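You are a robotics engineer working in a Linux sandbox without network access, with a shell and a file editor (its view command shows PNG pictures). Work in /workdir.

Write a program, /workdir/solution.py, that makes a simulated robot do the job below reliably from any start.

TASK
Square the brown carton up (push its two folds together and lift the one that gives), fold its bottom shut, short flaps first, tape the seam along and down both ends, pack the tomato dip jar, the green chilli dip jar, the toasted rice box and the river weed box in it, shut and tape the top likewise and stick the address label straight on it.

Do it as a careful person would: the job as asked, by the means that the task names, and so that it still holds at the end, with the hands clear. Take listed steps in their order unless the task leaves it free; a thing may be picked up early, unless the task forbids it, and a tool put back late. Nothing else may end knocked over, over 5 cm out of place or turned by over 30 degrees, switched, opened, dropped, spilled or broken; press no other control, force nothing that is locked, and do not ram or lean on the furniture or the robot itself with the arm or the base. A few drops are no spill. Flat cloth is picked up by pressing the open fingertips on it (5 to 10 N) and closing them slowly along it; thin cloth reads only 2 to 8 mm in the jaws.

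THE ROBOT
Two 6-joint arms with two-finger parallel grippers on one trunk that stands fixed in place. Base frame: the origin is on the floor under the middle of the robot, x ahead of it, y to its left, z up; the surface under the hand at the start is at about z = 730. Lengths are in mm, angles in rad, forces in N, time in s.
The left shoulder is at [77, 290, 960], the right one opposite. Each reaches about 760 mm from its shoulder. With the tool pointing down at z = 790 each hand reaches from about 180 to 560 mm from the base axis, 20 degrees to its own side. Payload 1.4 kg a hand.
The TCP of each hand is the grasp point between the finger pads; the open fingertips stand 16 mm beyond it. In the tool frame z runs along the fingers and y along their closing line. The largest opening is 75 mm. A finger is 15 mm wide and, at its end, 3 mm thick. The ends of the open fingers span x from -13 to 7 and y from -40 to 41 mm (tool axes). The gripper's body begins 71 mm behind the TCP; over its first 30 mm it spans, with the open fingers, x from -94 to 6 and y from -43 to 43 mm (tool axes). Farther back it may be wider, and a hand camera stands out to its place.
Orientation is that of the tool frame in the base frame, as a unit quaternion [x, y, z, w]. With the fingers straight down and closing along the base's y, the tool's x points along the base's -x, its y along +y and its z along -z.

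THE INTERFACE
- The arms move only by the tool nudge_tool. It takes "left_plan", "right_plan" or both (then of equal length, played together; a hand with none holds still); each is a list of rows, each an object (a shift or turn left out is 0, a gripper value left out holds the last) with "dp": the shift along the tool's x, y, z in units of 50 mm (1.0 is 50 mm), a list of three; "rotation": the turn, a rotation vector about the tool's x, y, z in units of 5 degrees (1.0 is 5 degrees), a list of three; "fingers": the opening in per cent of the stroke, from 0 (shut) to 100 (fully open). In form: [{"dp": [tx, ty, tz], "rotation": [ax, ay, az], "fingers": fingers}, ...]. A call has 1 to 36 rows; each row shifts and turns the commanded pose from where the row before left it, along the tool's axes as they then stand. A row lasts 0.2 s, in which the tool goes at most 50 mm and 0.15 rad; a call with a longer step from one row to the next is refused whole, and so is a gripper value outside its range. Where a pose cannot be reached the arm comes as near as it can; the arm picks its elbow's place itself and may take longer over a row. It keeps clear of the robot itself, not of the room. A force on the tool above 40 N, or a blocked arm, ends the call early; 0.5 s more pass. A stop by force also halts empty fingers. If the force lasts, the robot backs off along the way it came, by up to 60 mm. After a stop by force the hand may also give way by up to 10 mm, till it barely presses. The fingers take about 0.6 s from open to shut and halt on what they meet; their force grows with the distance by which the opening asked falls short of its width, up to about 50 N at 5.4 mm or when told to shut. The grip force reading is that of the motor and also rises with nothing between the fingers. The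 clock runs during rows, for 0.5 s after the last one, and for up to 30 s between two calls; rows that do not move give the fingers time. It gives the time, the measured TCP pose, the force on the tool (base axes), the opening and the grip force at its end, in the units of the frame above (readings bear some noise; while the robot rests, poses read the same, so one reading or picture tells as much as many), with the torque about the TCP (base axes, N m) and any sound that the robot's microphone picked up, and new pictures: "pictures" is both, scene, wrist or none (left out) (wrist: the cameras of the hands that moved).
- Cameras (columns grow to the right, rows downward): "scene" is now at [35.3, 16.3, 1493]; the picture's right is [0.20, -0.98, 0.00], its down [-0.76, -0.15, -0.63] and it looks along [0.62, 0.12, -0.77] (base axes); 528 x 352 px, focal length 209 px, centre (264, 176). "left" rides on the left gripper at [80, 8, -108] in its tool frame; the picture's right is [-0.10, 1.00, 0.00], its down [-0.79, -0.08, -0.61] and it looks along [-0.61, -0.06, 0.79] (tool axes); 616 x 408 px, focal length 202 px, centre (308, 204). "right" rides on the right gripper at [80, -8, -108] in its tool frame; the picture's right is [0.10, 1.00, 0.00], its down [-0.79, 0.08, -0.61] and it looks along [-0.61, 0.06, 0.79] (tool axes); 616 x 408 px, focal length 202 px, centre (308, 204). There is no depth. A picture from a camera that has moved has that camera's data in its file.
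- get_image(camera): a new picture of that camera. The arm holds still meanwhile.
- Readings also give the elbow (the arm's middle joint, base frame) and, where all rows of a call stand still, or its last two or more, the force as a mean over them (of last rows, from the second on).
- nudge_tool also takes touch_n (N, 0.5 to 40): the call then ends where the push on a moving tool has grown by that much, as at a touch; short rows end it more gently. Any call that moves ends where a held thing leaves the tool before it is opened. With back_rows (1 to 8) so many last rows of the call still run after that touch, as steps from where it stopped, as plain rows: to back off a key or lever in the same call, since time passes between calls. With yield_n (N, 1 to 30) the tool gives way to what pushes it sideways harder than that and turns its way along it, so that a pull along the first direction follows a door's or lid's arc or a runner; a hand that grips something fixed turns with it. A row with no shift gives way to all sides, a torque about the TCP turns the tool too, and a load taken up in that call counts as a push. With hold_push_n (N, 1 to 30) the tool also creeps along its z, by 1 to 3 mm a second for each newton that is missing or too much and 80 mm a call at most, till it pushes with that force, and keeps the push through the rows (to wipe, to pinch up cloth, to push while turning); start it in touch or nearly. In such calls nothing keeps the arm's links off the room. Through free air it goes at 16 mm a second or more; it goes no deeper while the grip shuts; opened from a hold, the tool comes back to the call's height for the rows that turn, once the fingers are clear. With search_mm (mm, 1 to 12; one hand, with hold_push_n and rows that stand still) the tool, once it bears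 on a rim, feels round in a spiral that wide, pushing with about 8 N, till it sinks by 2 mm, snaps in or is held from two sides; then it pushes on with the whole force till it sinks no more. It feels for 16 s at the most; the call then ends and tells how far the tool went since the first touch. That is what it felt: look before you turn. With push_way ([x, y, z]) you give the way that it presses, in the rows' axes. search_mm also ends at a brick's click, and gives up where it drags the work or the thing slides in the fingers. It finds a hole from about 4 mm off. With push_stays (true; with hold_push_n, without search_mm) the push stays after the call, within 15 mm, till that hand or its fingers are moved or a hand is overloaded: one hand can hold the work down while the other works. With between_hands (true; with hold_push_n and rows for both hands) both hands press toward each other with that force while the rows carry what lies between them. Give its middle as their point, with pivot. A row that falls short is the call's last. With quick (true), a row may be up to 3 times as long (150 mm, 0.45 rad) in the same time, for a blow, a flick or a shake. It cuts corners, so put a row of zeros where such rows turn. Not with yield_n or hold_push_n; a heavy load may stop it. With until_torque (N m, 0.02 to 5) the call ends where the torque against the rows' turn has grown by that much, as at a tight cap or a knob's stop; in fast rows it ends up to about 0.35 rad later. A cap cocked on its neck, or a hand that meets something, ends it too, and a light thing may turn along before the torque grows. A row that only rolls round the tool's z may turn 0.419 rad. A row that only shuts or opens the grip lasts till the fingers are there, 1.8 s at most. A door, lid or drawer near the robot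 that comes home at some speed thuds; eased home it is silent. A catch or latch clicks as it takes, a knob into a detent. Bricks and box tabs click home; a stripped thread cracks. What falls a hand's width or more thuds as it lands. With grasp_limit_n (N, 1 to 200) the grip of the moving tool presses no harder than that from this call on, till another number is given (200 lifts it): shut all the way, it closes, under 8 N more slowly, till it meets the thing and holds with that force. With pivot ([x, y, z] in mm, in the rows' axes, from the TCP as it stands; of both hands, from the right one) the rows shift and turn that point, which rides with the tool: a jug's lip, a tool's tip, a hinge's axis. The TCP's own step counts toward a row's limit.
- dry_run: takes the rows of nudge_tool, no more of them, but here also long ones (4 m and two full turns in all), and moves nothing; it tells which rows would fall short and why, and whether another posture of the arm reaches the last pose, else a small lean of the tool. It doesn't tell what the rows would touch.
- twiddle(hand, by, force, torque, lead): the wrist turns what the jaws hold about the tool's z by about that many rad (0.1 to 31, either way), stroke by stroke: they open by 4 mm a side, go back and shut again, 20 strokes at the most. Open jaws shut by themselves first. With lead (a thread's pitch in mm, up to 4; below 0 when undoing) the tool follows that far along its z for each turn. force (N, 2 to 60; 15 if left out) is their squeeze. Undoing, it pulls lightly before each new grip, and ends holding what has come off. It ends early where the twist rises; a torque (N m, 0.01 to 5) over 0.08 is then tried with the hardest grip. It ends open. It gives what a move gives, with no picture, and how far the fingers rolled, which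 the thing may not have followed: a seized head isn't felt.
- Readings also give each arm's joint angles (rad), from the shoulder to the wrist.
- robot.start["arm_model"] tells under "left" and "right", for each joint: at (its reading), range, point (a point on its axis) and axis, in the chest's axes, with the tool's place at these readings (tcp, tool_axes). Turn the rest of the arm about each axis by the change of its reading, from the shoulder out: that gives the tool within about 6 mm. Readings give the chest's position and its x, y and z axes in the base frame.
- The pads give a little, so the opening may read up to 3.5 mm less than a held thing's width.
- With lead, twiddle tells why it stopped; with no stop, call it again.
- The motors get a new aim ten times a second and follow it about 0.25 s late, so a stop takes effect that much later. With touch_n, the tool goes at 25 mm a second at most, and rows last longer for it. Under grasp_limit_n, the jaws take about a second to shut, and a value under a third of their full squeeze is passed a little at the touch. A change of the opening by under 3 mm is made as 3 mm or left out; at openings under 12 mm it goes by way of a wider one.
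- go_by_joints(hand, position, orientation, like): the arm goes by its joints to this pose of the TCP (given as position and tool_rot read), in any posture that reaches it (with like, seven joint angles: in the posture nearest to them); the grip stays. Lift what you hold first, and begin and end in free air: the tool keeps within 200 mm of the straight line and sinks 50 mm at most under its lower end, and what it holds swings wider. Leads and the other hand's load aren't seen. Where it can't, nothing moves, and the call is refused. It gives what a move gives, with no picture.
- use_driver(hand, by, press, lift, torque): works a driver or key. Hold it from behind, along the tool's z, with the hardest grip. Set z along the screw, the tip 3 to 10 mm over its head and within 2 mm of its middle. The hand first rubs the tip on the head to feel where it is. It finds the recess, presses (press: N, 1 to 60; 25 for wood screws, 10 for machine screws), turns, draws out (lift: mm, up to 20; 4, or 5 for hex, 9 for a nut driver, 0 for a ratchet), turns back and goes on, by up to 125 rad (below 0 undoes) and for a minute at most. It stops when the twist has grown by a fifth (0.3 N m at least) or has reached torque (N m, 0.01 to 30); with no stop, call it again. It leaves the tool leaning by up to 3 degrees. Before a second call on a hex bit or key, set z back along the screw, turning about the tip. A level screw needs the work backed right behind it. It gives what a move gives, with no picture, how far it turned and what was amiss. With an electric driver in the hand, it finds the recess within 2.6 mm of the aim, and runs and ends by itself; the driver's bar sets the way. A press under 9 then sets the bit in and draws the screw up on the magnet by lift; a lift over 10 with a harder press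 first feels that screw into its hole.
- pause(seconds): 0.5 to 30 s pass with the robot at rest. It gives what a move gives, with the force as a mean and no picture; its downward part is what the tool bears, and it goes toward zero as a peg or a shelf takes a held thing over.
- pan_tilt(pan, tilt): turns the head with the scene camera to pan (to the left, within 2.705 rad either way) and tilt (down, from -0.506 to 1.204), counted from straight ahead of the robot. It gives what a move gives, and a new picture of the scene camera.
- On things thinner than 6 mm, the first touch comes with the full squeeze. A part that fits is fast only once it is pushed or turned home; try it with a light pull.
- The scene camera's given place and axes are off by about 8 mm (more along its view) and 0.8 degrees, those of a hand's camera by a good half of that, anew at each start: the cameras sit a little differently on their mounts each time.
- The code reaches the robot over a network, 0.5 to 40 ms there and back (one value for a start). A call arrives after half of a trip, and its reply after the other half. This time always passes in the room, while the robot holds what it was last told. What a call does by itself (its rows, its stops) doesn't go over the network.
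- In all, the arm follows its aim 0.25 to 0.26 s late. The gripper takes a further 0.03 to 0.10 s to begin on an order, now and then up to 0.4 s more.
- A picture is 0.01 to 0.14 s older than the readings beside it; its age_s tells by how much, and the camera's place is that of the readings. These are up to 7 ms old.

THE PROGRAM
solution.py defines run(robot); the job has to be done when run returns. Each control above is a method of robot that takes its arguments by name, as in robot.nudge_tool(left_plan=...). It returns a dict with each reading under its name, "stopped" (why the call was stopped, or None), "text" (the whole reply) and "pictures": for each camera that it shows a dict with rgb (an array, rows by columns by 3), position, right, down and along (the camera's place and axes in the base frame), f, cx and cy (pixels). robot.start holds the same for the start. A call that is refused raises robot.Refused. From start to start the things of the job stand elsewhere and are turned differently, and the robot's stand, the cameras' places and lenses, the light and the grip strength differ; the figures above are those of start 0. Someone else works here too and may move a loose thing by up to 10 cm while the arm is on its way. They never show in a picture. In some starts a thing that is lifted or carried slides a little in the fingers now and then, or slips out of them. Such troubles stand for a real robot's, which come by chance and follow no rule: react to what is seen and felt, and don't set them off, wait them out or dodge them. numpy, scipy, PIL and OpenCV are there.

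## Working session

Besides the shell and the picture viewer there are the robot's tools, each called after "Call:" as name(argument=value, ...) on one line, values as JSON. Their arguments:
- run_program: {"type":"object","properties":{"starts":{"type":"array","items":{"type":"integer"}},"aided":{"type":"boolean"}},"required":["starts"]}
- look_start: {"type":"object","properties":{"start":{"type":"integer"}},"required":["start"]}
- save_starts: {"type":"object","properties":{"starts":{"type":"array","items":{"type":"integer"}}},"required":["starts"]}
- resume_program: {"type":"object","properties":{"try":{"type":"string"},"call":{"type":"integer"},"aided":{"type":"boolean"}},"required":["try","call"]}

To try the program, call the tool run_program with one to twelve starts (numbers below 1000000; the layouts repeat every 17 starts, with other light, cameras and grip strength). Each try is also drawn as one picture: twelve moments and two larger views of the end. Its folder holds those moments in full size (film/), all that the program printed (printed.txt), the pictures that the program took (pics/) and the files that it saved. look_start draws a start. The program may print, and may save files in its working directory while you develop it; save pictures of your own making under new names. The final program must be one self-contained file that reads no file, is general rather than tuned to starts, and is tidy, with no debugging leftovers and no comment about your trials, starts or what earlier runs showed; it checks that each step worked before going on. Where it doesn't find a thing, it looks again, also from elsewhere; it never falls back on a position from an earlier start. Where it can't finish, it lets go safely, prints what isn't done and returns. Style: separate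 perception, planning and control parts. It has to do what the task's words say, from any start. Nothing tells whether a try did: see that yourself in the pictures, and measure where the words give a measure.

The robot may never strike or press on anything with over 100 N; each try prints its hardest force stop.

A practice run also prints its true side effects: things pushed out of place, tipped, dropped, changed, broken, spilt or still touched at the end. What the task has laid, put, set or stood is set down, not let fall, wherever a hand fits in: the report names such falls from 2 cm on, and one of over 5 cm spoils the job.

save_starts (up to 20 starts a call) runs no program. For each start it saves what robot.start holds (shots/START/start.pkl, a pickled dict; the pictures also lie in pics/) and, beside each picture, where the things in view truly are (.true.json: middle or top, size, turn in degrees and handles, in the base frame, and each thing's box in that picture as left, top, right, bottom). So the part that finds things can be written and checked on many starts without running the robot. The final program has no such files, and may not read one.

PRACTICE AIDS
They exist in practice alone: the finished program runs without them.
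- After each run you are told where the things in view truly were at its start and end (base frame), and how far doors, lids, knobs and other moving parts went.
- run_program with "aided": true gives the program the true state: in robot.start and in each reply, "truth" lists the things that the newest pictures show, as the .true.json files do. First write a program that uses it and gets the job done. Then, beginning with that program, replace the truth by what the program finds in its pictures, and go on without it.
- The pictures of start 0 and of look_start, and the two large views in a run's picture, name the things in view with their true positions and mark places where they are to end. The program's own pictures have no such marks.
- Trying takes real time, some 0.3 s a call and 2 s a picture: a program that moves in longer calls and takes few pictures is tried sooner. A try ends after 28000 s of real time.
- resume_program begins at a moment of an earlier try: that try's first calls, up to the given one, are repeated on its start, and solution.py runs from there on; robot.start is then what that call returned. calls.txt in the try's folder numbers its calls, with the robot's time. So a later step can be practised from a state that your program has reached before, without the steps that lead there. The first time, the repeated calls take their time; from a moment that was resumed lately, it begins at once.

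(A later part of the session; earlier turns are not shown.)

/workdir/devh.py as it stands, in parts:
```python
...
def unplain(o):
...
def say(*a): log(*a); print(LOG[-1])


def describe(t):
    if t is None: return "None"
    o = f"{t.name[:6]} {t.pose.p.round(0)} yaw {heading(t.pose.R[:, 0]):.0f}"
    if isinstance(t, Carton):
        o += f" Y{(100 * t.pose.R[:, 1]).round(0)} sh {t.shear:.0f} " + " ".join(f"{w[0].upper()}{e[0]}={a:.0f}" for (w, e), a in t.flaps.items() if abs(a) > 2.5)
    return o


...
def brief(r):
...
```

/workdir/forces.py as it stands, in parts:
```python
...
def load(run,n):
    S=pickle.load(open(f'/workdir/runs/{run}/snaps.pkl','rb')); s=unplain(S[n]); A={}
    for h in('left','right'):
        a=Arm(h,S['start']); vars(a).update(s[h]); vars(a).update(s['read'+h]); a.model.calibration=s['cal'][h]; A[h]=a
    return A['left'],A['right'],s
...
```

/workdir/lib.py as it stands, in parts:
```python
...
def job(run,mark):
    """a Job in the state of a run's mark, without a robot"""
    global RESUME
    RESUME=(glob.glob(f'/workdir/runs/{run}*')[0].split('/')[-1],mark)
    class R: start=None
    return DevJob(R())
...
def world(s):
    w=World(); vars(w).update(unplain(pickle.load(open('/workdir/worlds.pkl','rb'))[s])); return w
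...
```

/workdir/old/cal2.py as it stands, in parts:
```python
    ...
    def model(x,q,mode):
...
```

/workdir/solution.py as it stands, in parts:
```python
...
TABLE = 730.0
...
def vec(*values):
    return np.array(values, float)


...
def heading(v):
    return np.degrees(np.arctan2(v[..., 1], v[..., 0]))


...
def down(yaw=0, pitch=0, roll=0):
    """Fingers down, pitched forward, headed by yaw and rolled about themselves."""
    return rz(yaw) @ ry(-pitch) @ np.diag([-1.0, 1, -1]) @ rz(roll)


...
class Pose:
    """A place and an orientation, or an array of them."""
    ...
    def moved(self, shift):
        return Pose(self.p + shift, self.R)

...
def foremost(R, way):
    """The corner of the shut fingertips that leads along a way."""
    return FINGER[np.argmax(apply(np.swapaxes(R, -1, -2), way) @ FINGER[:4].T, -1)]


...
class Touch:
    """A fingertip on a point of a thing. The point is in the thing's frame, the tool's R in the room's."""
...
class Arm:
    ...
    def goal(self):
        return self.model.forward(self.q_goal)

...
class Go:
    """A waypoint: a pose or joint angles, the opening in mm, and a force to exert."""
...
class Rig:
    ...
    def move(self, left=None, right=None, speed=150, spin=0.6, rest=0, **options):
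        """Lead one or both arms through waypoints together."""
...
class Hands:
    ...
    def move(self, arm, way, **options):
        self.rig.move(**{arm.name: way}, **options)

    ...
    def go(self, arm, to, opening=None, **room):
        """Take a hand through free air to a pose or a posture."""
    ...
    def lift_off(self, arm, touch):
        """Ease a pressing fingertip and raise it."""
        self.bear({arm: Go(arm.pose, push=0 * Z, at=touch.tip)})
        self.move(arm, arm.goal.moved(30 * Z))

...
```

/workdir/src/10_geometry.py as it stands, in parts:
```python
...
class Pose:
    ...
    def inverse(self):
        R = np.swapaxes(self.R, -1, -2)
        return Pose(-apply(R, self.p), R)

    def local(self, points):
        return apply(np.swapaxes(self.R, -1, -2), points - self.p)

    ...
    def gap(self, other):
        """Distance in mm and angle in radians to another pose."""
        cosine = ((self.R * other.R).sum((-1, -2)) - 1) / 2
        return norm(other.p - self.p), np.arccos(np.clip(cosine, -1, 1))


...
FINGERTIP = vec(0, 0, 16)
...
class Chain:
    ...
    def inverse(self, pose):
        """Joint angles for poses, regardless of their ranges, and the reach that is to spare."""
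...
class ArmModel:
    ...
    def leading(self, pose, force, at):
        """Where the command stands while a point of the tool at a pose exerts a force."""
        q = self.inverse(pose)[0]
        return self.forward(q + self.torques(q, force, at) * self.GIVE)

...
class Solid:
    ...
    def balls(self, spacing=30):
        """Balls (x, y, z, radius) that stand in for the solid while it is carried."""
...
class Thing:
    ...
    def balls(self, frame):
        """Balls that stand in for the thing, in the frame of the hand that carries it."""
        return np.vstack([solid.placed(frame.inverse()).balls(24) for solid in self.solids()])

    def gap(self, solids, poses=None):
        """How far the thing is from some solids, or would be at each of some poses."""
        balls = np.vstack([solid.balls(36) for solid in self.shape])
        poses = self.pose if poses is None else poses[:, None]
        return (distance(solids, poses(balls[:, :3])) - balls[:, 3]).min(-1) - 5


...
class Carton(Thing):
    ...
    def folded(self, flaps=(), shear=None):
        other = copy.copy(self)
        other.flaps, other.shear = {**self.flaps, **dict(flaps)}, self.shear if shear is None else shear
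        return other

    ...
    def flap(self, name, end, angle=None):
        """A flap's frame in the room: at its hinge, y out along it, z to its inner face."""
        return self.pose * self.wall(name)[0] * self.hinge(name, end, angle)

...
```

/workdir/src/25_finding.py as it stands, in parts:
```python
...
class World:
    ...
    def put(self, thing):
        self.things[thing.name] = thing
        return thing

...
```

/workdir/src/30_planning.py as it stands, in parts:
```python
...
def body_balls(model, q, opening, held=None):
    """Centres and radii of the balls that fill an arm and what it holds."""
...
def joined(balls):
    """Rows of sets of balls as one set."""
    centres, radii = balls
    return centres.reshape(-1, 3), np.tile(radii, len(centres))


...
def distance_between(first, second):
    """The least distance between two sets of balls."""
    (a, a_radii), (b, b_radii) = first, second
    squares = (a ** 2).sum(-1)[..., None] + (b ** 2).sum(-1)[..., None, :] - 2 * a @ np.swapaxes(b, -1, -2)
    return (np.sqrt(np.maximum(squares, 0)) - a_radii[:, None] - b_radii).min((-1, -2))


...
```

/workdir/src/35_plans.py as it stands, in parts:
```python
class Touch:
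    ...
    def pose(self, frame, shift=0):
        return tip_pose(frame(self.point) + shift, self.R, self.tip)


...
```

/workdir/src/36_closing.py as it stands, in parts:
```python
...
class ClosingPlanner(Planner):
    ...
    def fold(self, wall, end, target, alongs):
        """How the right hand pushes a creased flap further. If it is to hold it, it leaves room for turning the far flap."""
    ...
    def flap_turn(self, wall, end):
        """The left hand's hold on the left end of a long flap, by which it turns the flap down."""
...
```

View /workdir/pics/b.png

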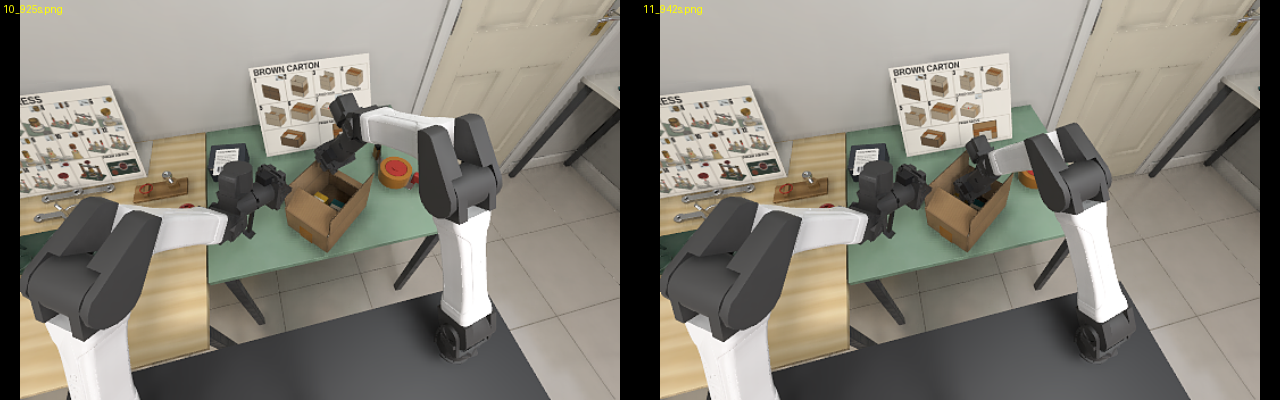

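```bash
cd /workdir && grep -h -o "stopped in row[^;]*\|refused a call[^']*" runs/0[6-9]*/log.txt runs/0[0-6]*/printed.txt 2>/dev/null | sed 's/row [0-9]*/row N/' | cut -c1-170 | sort | uniq -c | sort -rn | head; grep -l "blocked" runs/0[7-9]*/log.txt; cat > t.py <<'E'
from lib import *
j=job('099','packed'); L,R=j.left,j.right; P=j.plan
vars(j.world).update(unplain(pickle.load(open('runs/100_start5/snaps.pkl','rb'))['fail']['world']))
c=j.carton; print(describe(c))
c0=c.folded({('right','top'):50,('left','top'):49}); j.world.put(c0)
h=P.flap_turn('front','top'); H=c0.flap('front','top')*h.pose; L.q_goal=L.model.inverse(H)[0]; L.holds=(c0,h); L.width=2.4; L.fingers=0
f=P.fold('right','top',150,(52,44)); print(brief(f))
for a,F in ((116,5.3),(129,5.8),(142,6.2),(155,6.7)):
    p=f.pose(c,a); push=F*c.flap('right','top',a-4).R[:,2]
    lr=R.model.leading(p,push,FINGERTIP); ll=L.model.leading(H,-push*(1,1,0)-3.5*Z,H.local(p.p)/2)
    qr,ql=R.model.inverse(lr),L.model.inverse(ll)
    print(a,push,'R lead',lr.p-p.p,np.degrees(lr.gap(p)[1]).round(),qr[1].round(2),'L lead',ll.p-H.p,np.degrees(ll.gap(H)[1]).round(),ql[1].round(2),'gap',distance_between(body_balls(R.model,qr[0],0),body_balls(L.model,ql[0],3)).round(),distance_between(R.balls([p],0),L.balls([H],3)[0:1][0][0:1].reshape(-1,3) if 0 else joined(L.balls([H],3))).round())
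E
python t.py
```

```text
     13 stopped in row N (left hand): the arm was blocked (hand on something outside)
     12 stopped in row N (left hand): the arm was blocked
      4 stopped in row N (right hand): the force on the tool changed by as much as was asked
      4 stopped in row N (right hand): the arm was blocked
      4 stopped in row N (left hand): the force on the tool changed by as much as was asked
      3 stopped in row N (right hand): the held thing left the tool
      3 stopped in row N (left hand): the arm was blocked (arm near the other arm)
      2 stopped in row N (right hand): the arm was blocked (hand on something outside)
      2 stopped in row N (left hand): the held thing left the tool
runs/078_start5/log.txt
runs/082_start5/log.txt
runs/087_start5/log.txt
runs/089_start5/log.txt
runs/090_start5/log.txt
runs/091_start5/log.txt
runs/092_start5/log.txt
carton [ 493. -161.  780.] yaw -51 Y[  1.  -0. 100.] sh 90 Fb=90 Rb=90 Rt=133 Bb=90 Lb=90 Lt=55
Fold(right -44.0 z[ 35.  35. -87.] x[ 23. -93. -28.])
116 [ 1.2 -1.5 -4.9] R lead [-17.5 -17.4 -24.2] 6.0 0.62 L lead [-22.7  18.8 -55.4] 11.0 0.52 gap 83.0 [49.]
129 [ 2.  -2.6 -4.8] R lead [-10.5 -24.4 -20. ] 6.0 0.62 L lead [-27.   22.8 -62.9] 13.0 0.51 gap 95.0 [53.]
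142 [ 2.8 -3.6 -4.2] R lead [ -1.  -30.7 -13.2] 6.0 0.6 L lead [-31.8  26.9 -70.7] 15.0 0.51 gap 113.0 [62.]
155 [ 3.6 -4.6 -3.3] R lead [ 10.1 -36.9  -4. ] 7.0 0.57 L lead [-36.9  31.3 -78.5] 17.0 0.5 gap 137.0 [73.]
```

```bash
cd /workdir && cat > x.py <<'E'
RESUME=('099_start*','packed')
def main(j):
    L=j.left; np.set_printoptions(precision=2)
    for (x,y,pitch,step,sp,way) in ((560,120,65,.5,120,-Z),(560,120,65,1,25,-Z),(560,120,65,1,120,-Z),(560,120,45,.7,120,-Z),(560,120,45,1.5,120,-Z),(500,120,25,1,120,-Z),(500,120,25,2,25,-Z),(560,120,55,.7,120,vec(0,.3,-1))):
        R=down(heading(vec(x,y,0)-L.model.chain.base),pitch,70); t=Touch(vec(x,y,0),R,foremost(R,-Z)); F=Pose(TABLE*Z)
        j.go(L,t.pose(F,25*Z),0); j.move(L,t.pose(F),speed=50); f=2; ok=None
        j.move(L,Go(push=f*way,at=t.tip))
        try:
            while f<30:
                f+=step; j.move(L,Go(push=f*way,at=t.tip),speed=sp); g=L.command.gap(L.read_pose); ok=(f,round(g[0]),round(g[1],3),L.q_command-L.q_read)
            say('never',ok); j.lift_off(L,t)
        except Trouble as e:
            say(pitch,step,sp,'last ok',ok,str(e)[30:70]); j.move(L,L.goal.moved(40*Z))
E
cat src/*.py devh.py x.py > solution.py
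```

```text
(no output)
```

```bash
cd /workdir && wc -l src/*.py && cat x.py && cat mk.sh
```

```text
   587 src/10_geometry.py
   323 src/20_perception.py
   135 src/25_finding.py
   206 src/30_planning.py
   380 src/35_plans.py
    92 src/36_closing.py
    99 src/37_taping.py
    55 src/38_packing.py
   248 src/40_control.py
    99 src/45_eyes.py
   141 src/50_hands.py
   257 src/60_job.py
   118 src/62_closing.py
    64 src/63_taping.py
    42 src/64_packing.py
  2846 total
RESUME=('099_start*','packed')
def main(j):
    L=j.left; np.set_printoptions(precision=2)
    for (x,y,pitch,step,sp,way) in ((560,120,65,.5,120,-Z),(560,120,65,1,25,-Z),(560,120,65,1,120,-Z),(560,120,45,.7,120,-Z),(560,120,45,1.5,120,-Z),(500,120,25,1,120,-Z),(500,120,25,2,25,-Z),(560,120,55,.7,120,vec(0,.3,-1))):
        R=down(heading(vec(x,y,0)-L.model.chain.base),pitch,70); t=Touch(vec(x,y,0),R,foremost(R,-Z)); F=Pose(TABLE*Z)
        j.go(L,t.pose(F,25*Z),0); j.move(L,t.pose(F),speed=50); f=2; ok=None
        j.move(L,Go(push=f*way,at=t.tip))
        try:
            while f<30:
                f+=step; j.move(L,Go(push=f*way,at=t.tip),speed=sp); g=L.command.gap(L.read_pose); ok=(f,round(g[0]),round(g[1],3),L.q_command-L.q_read)
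            say('never',ok); j.lift_off(L,t)
        except Trouble as e:
            say(pitch,step,sp,'last ok',ok,str(e)[30:70]); j.move(L,L.goal.moved(40*Z))
cat src/*.py devh.py x.py > solution.py && python fake.py "$@"
```

```bash
cd /workdir && cat src/62_closing.py src/36_closing.py
```

```text
    # ---------------------------------------------------------------- folding an end shut

    def fold_flaps(self, end):
        """Fold the short flaps in, then crease the long ones over them.

        The right flap is bent so far that it stays down. The left one is held down till a long flap covers it."""
        (near, far), plan = Carton.long_walls(end), self.plan
        self.crease_flap("left", end)
        self.crease_flap("right", end)
        hold = self.take_flap(far, end)
        self.leave_flap(self.push_flap("right", end, plan.OVERBENT, (52, 44)))
        fold = self.push_flap("left", end, plan.HELD_DOWN, (-30, -38))
        self.turn_flap(hold, far, end, plan.TUCKED)
        self.leave_flap(fold, 85)
        self.park(self.right)
        self.turn_flap(hold, far, end, plan.TURNED)
        self.let_flap_go(hold, far, end)
        self.crease_flap(far, end)
        self.crease_flap(near, end)

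    def crease_flap(self, wall, end):
        """Take a flap down by its edge. A push from straight above neither slides the carton nor shears it."""
        key, arm = (wall, end), self.right

        def plan(carton):
            touch = self.plan.crease(*key)
            return touch, lambda carton: {arm: Go(touch.pose(carton.flap(*key), 15 * Z), 0)}

        def along_arc(angles, weight):
            return [Go(touch.pose(carton.flap(*key, angle)), push=-weight(angle) * Z, at=touch.tip) for angle in angles]

        for least in (44, 34, 34, 34):
            if self.carton.flaps[key] > least:
                return
            carton, touch = self.approach("carton", plan, spread=Carton.LOOSE)
            start, rest = carton.flaps[key], Carton.rest_after(self.plan.CREASED)
            weight = lambda angle: np.interp(angle - start, (0, 30), (1 if start < 10 else 0.35, 1)) * carton.wall(wall)[1] / 26
            self.move(arm, [touch.pose(carton.flap(*key)), *along_arc([start], weight)], speed=50)
            self.move(arm, along_arc(np.linspace(start, self.plan.CREASED, 10)[1:], weight), speed=14)
            back = along_arc(np.linspace(self.plan.CREASED, rest, 5)[1:], lambda angle: (angle - rest) / 14)
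            self.move(arm, [*back, touch.pose(carton.flap(*key, rest), 30 * Z)], speed=70)
            self.locate(self.world.put(carton.folded({key: rest})), arm, spread=Carton.LOOSE)
        raise Trouble(f"the {wall} flap could not be creased")

    def push_flap(self, wall, end, target, alongs):
        """Push a creased flap further with the right hand, while the left one holds the carton and bears that push."""
        key, arm, holder = (wall, end), self.right, self.left

        def plan(carton):
            fold = self.plan.fold(*key, target, alongs)
            return fold, lambda carton: {arm: Go(fold.pose(carton, carton.flaps[key], 15), 0)}

        start, fold = self.approach("carton", plan, spread=Carton.LOOSE)
        angle, held, extra = start.flaps[key], holder.pose.p, 0.0
        self.move(arm, fold.pose(start, angle), speed=60)
        for _ in range(20):
            goal = min(angle + 13, target + 5)
            pose, way = fold.pose(self.carton, goal), start.flap(*key, (angle + 2 * goal) / 3).R[:, 2]
            push = way * np.clip(Carton.bending_force(goal, start.flaps[key]) + extra, 0, 12)
            self.bear({arm: Go(pose, push=push),
                       holder: Go(push=-push * (1, 1, 0) - 3.5 * Z, at=holder.goal.local(pose.p) / 2)}, speed=25)
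            carton = start.at(start.pose.moved((holder.pose.p - held) * (1, 1, 0)))
            angle = carton.pushed_to(*key, arm.pose)
            self.world.put(carton.folded({key: angle}))
            extra += 0.3 * np.radians(goal - angle) * 60 / arm.lead_of(way, FINGERTIP)
            if angle > target - 1.5:
                return fold
        raise Trouble(f"the {wall} flap did not go down")

    def leave_flap(self, fold, rest=None):
        """Let a pushed flap come back to where it rests, and lift the fingers off it."""
        key, carton = (fold.wall, fold.end), self.carton
        rest = rest or Carton.rest_after(carton.flaps[key])
        way = [Go(fold.pose(carton, angle), push=0 * Z) for angle in np.linspace(carton.flaps[key], rest, 4)]
        self.move_all({self.right: way + [fold.pose(carton, rest, 40)], self.left: Go(push=-3.5 * Z, at=0 * Z)}, speed=80)
        self.world.put(carton.folded({key: rest}))

    def take_flap(self, wall, end):
        def plan(carton):
            hold = self.plan.flap_turn(wall, end)
            return hold, lambda carton: {self.left: Go(hold.hover(carton.flap(wall, end)), hold.opening)}

        carton, hold = self.approach("carton", plan, spread=Carton.LOOSE)
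        self.move(self.left, carton.flap(wall, end) * hold.pose, speed=80)
        self.grip_card(hold)
        return hold

    def turn_flap(self, hold, wall, end, angle, weight=4.5):
        """Turn a gripped flap about its hinge, with some weight on it to keep the carton in place."""
        carton, now = self.carton, self.carton.gripped_at(wall, end, hold.arm.goal)
        grip = carton.flap(wall, end, now).inverse() * hold.arm.goal
        self.move(hold.arm, [Go(carton.flap(wall, end, step) * grip, push=-weight * Z, at=0 * Z)
                             for step in np.linspace(now, angle, 5)[1:]], speed=40, spin=0.22)
        self.world.put(carton.folded({(wall, end): angle}))

    def let_flap_go(self, hold, wall, end):
        self.turn_flap(hold, wall, end, Carton.rest_after(self.carton.flaps[wall, end]), 0.0)
        self.release(Hold(hold.arm, hold.pose, 24, hold.way_in))

    def shut_flaps(self, end):
        """Press both long flaps down with the left hand's open fingers, and keep them down."""
        def plan(carton):
            touch = self.plan.shutting(end)
            return touch, lambda carton: {self.left: Go(touch.pose(carton.seam(end), 75 * Z), 75)}

        carton, touch = self.approach("carton", plan, spread=Carton.LOOSE)
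        arm, seam, opening = self.left, carton.seam(end), 75
        for _ in range(16):
            height = seam.local(arm.pose(touch.tip))[2]
            if height < 9:
                self.bear({arm: Go(touch.pose(seam), 24, self.plan.holding(0 * Z), touch.tip)}, speed=70)
                self.world.put(carton.folded({(wall, end): 90 for wall in Carton.HINGE}))
                return touch
            opening = min(opening, np.interp(height, (4, 14, 24, 32, 38), (24, 32, 46, 60, 75)))
            push = arm.push + 0.9 * arm.error(touch.tip)
            self.move(arm, Go(touch.pose(seam, (height - 14) * Z), opening, push * min(1, 10.5 / norm(push)), touch.tip), speed=70)
        raise Trouble("the long flaps did not go down")


class Fold:
    """Shut fingertips on the face of a short flap, at some place along its hinge."""
    TIP = FINGER[:4].mean(0)

    def __init__(self, wall, end, along, R):
        self.wall, self.end, self.along, self.R = wall, end, along, R

    def pose(self, carton, angle, gap=0):
        """The tool's pose with the flap at an angle."""
        flap = carton.flap(self.wall, self.end, angle)
        depth = (apply(np.swapaxes(self.R, -1, -2), flap.R[:, 2]) @ (FINGER[:4] - self.TIP).T).max(-1)
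        place = np.broadcast_arrays(self.along, np.interp(angle, (90, 135), (55, 64)), -Carton.CARD / 2 - depth - gap)
        return tip_pose(flap(np.stack(place, -1)), self.R, self.TIP)


class ClosingPlanner(Planner):
    """Plans the folding and the taping of the carton's upper end."""
    CREASED, HELD_DOWN, OVERBENT, TUCKED, TURNED = 92.0, 97.0, 150.0, 48.0, 76.0

    def leftward(self, wall, end):
        """The sign of the way to the left along a long flap."""
        carton = self.world["carton"]
        return -np.sign(carton.flap(wall, end).R[:, 0] @ carton.pose.R[:, 0])

    def flap_aims(self, wall, end, alongs):
        """Places along a flap, which count away from the robot or to the right, with tool turns and their costs."""
        carton = self.world["carton"]
        along, pitch, swing, roll = grid(alongs, range(-6, 43, 6), range(-36, 37, 6), range(-120, 121, 15))
        flap, away = carton.flap(wall, end, 0), carton.flap(Carton.long_walls(end)[0], end, 0).R[:, 2]
        R = down(heading(flap.p - self.right.model.chain.base), pitch) @ rx(swing) @ rz(roll)
        cost = 0.5 * (1 + R[:, 2, 2]) + np.abs(roll) / 900 + np.abs(along - alongs[0]) / 100
        return np.sign(flap.R[:, 0] @ (away + carton.pose.R[:, 0])) * along, R, cost

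    def bent_demand(self, wall, end, angle, poses):
        """The right hand's fingers may touch a flap at an angle, and nothing else. Short flaps give way under a long one."""
        covered = {(short, end): 135 for short in ("left", "right") if wall in Carton.long_walls(end)}
        carton = self.world["carton"].folded({(wall, end): angle, **covered})
        panels = {key: panel.placed(carton.pose) for key, panel in carton.panels().items()}
        space = self.space(self.right, 0, skip=[carton.name])
        space.near = [panels.pop((wall, end))]
        space.solids += panels.values()
        return Demand(space, [poses], 10, 0.2)

    def crease(self, wall, end):
        """The flat end of the right fingertips across the edge of a flap, which they take down by weight alone."""
        carton = self.world["carton"]
        along, R, cost = self.flap_aims(wall, end, (30, 50, 70, 85) if wall in Carton.long_walls(end) else (0,))
        inward = carton.flap(wall, end, 0).R[:, 2]
        cost += 2 * (R[:, :, 1] @ inward) ** 2 + 6 * R[:, 2, 0] ** 2
        touch = Touch(np.column_stack([along, 0 * along + Carton.FLAP, 0 * along - Carton.CARD / 2]), R, Fold.TIP)
        demands = [self.bent_demand(wall, end, angle, touch.pose(carton.flap(wall, end, angle)))
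                   for angle in np.linspace(carton.flaps[wall, end], self.CREASED, 4)]
        row = choose(f"crease the {wall} flap", demands, cost)
        return Touch(touch.point[row], R[row], touch.tip)

    def fold(self, wall, end, target, alongs):
        """How the right hand pushes a creased flap further. If it is to hold it, it leaves room for turning the far flap."""
        carton, far = self.world["carton"], Carton.long_walls(end)[1]
        along, R, cost = self.flap_aims(wall, end, alongs)
        folds = Fold(wall, end, along, R)
        demands = [self.bent_demand(wall, end, angle, folds.pose(carton, angle))
                   for angle in np.linspace(carton.flaps[wall, end], target, 5)]
        for angle in (20, self.TUCKED) * (target == self.HELD_DOWN):
            turned = carton.folded({(far, end): angle})
            space = Space(self.right.model, 0, [turned.panels()[far, end].placed(carton.pose)],
                          other=self.left.balls([turned.flap(far, end) * self.left.holds[1].pose]))
            demands.append(Demand(space, [folds.pose(carton, target)], 10, 0.2))
        row = choose(f"fold the {wall} flap", demands, cost)
        return Fold(wall, end, along[row], R[row])

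    def flap_turn(self, wall, end):
        """The left hand's hold on the left end of a long flap, by which it turns the flap down."""
        carton = self.world["carton"].folded({("left", end): 60})
        slant, flip = grid(range(60, 91, 5), (0, 180))
        grips = self.flap_grips(self.leftward(wall, end) * 85, -self.leftward(wall, end) * slant, flip, 60)
        way = [carton.flap(wall, end, angle) * grips for angle in (None, 42, self.TURNED)]
        demands = [Demand(self.space(self.left, 30, put=[carton], other=None), [way[0].backed(55), way[0]], 6, 0.15),
                   Demand(self.space(self.left, 20, skip=[carton.name], other=None), way + [way[1].backed(55)], 10, 0.15)]
        return Hold(self.left, grips[choose("turn a long flap down", demands, np.abs(slant - 85) / 60)], 30, 55)

    def shutting(self, end):
        """The left hand's fingertips astride the seam, where they hold both long flaps down."""
        seam = self.world["carton"].seam(end)
        along, lean = grid((55, 70), range(30, 61, 5))
        R = seam.R @ axes(np.column_stack([-sin(lean), 0 * lean, -cos(lean)]), X)
        touch = Touch(np.column_stack([along, 0 * along, 0 * along]), R, vec(6.5, 0, 16))
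        shut = self.world["carton"].folded({(wall, end): 90 for wall in Carton.HINGE})
        demand = Demand(self.space(self.left, 60, touch=[shut], other=None), [touch.pose(seam, h * Z) for h in (75, 0)])
        row = choose("hold the flaps shut", [demand], np.abs(lean - 45) / 100 + along / 500)
        return Touch(touch.point[row], R[row], touch.tip)
```

Call:
resume_program(try="099_start5", call=731, aided=true)

```text
start 5: the program ran to its end; ended at 984 s after 132 calls; force stops 0; side effects: none; picture: runs/101_start5/film.png
truly, at the start (base frame, mm): brown carton middle [442.0, -131.0, 732.0], turned -83.0 degrees; tomato dip jar middle [474.0, 133.0, 763.0], turned -75.0 degrees; brown carton inside top [400.0, -136.0, 808.0], turned -83.0 degrees; green chilli dip jar middle [381.0, 132.0, 763.0], turned -157.0 degrees; toasted rice box middle [627.0, 25.0, 750.0], turned 73.0 degrees; river weed box middle [582.0, 121.0, 747.0], turned -123.0 degrees; address label middle [736.0, 132.0, 805.0], turned -97.0 degrees; brown carton left bottom flap middle [356.0, -112.0, 738.0], turned to 0.0 degrees (shut 90.0, open 0.0); brown carton front bottom flap middle [356.0, -142.0, 732.0], turned to 0.0 degrees (shut 90.0, open 0.0); brown carton left wall middle [438.0, -101.0, 738.0], turned to 2.0 degrees (shut 90.0, open 0.0); brown carton back bottom flap middle [376.0, -291.0, 741.0], turned to 0.0 degrees (shut 90.0, open 0.0); black die middle [516.0, 440.0, 742.0], turned -90.0 degrees; brass die middle [516.0, 360.0, 742.0], turned -90.0 degrees; brown carton back wall middle [461.0, -280.0, 741.0], turned to 178.0 degrees (shut 90.0, open 0.0); brown carton left top flap middle [520.0, -91.0, 738.0], turned to 0.0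 degrees (shut 90.0, open 0.0); brown carton front top flap middle [528.0, -120.0, 732.0], turned to 0.0 degrees (shut 90.0, open 0.0)
truly, at the end (base frame, mm): brown carton middle [554.0, -111.0, 780.0], turned -51.0 degrees; brown carton inside top [495.0, -159.0, 738.0], turned -51.0 degrees; toasted rice box middle [523.0, -127.0, 756.0], turned -138.0 degrees; river weed box middle [482.0, -174.0, 755.0], turned 46.0 degrees; address label middle [736.0, 132.0, 805.0], turned -97.0 degrees; copper die middle [516.0, 280.0, 742.0], turned -90.0 degrees; hand wheel middle [611.0, 280.0, 737.0], turned -90.0 degrees; label feeder middle [761.0, 128.0, 767.0], turned -97.0 degrees; brown carton left wall middle [427.0, -76.0, 780.0], turned to 89.9 degrees (shut 90.0, open 0.0); brass die middle [516.0, 360.0, 742.0], turned -90.0 degrees; brown carton left top flap middle [427.0, -76.0, 862.0], turned to 0.0 degrees (shut 90.0, open 0.0); brown carton front top flap middle [555.0, -111.0, 866.0], turned to -0.6 degrees (shut 90.0, open 0.0); wing nut middle [611.0, 365.0, 740.0], turned -90.0 degrees; press spindle middle [721.0, 320.0, 780.0], turned -90.0 degrees; parts block middle [721.0, 365.0, 750.0], turned -90.0 degrees; black die middle [516.0, 440.0, 742.0], turned -90.0 degrees
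truly, parts that move: brown carton left bottom flap turns from 90 (shut) to 0 (open) degrees: 0 at the start, 0 to 0 on the way, 0 at the end; brown carton front bottom flap turns from 90 (shut) to 0 (open) degrees: 0 at the start, 0 to 0 on the way, 0 at the end; brown carton left wall turns from 90 (shut) to 0 (open) degrees: 2 at the start, 2 to 89.9 on the way, 89.9 at the end; brown carton back bottom flap turns from 90 (shut) to 0 (open) degrees: 0 at the start, 0 to 0 on the way, 0 at the end; brown carton back wall turns from 90 (shut) to 0 (open) degrees: 178 at the start, 90.1 to 178 on the way, 90.1 at the end; brown carton left top flap turns from 90 (shut) to 0 (open) degrees: 0 at the start, 0 to 0 on the way, 0 at the end; brown carton front top flap turns from 90 (shut) to 0 (open) degrees: 0 at the start, -0.6 to 0 on the way, -0.6 at the end
[748] 65 0.5 120 last ok (8.5, 89, np.float64(0.277), array([-0.  ,  0.06,  0.03,  0.19, -0.02,  0.04]))  row 1 (left hand): the arm was blocked 
[761] 65 1 25 last ok (9, 94, np.float64(0.289), array([-0.  ,  0.06,  0.03,  0.2 , -0.02,  0.04]))  row 3 (left hand): the arm was blocked 
[774] 65 1 120 last ok (9, 94, np.float64(0.289), array([ 0.  ,  0.06,  0.03,  0.19, -0.02,  0.04]))  row 1 (left hand): the arm was blocked 
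[792] 45 0.7 120 last ok (10.399999999999999, 95, np.float64(0.28), array([-0.  ,  0.07,  0.04,  0.17, -0.04,  0.03]))  row 1 (left hand): the arm was blocked 
[803] 45 1.5 120 last ok (9.5, 87, np.float64(0.25), array([ 0.  ,  0.07,  0.04,  0.14, -0.03,  0.03]))  row 1 (left hand): the arm was blocked 
[830] 25 1 120 last ok (23, 142, np.float64(0.43), array([-0.  ,  0.14,  0.08,  0.2 , -0.11,  0.05]))  row 1 (left hand): the arm was blocked 
[846] 25 2 25 last ok (22, 135, np.float64(0.404), array([-0.  ,  0.13,  0.07,  0.18, -0.1 ,  0.04]))  row 3 (left hand): the arm was blocked 
[862] 55 0.7 120 last ok (9.0, 99, np.float64(0.3), array([-0.02,  0.07,  0.03,  0.2 ,  0.02,  0.04]))  row 1 (left hand): the arm was blocked 
calls 863
```

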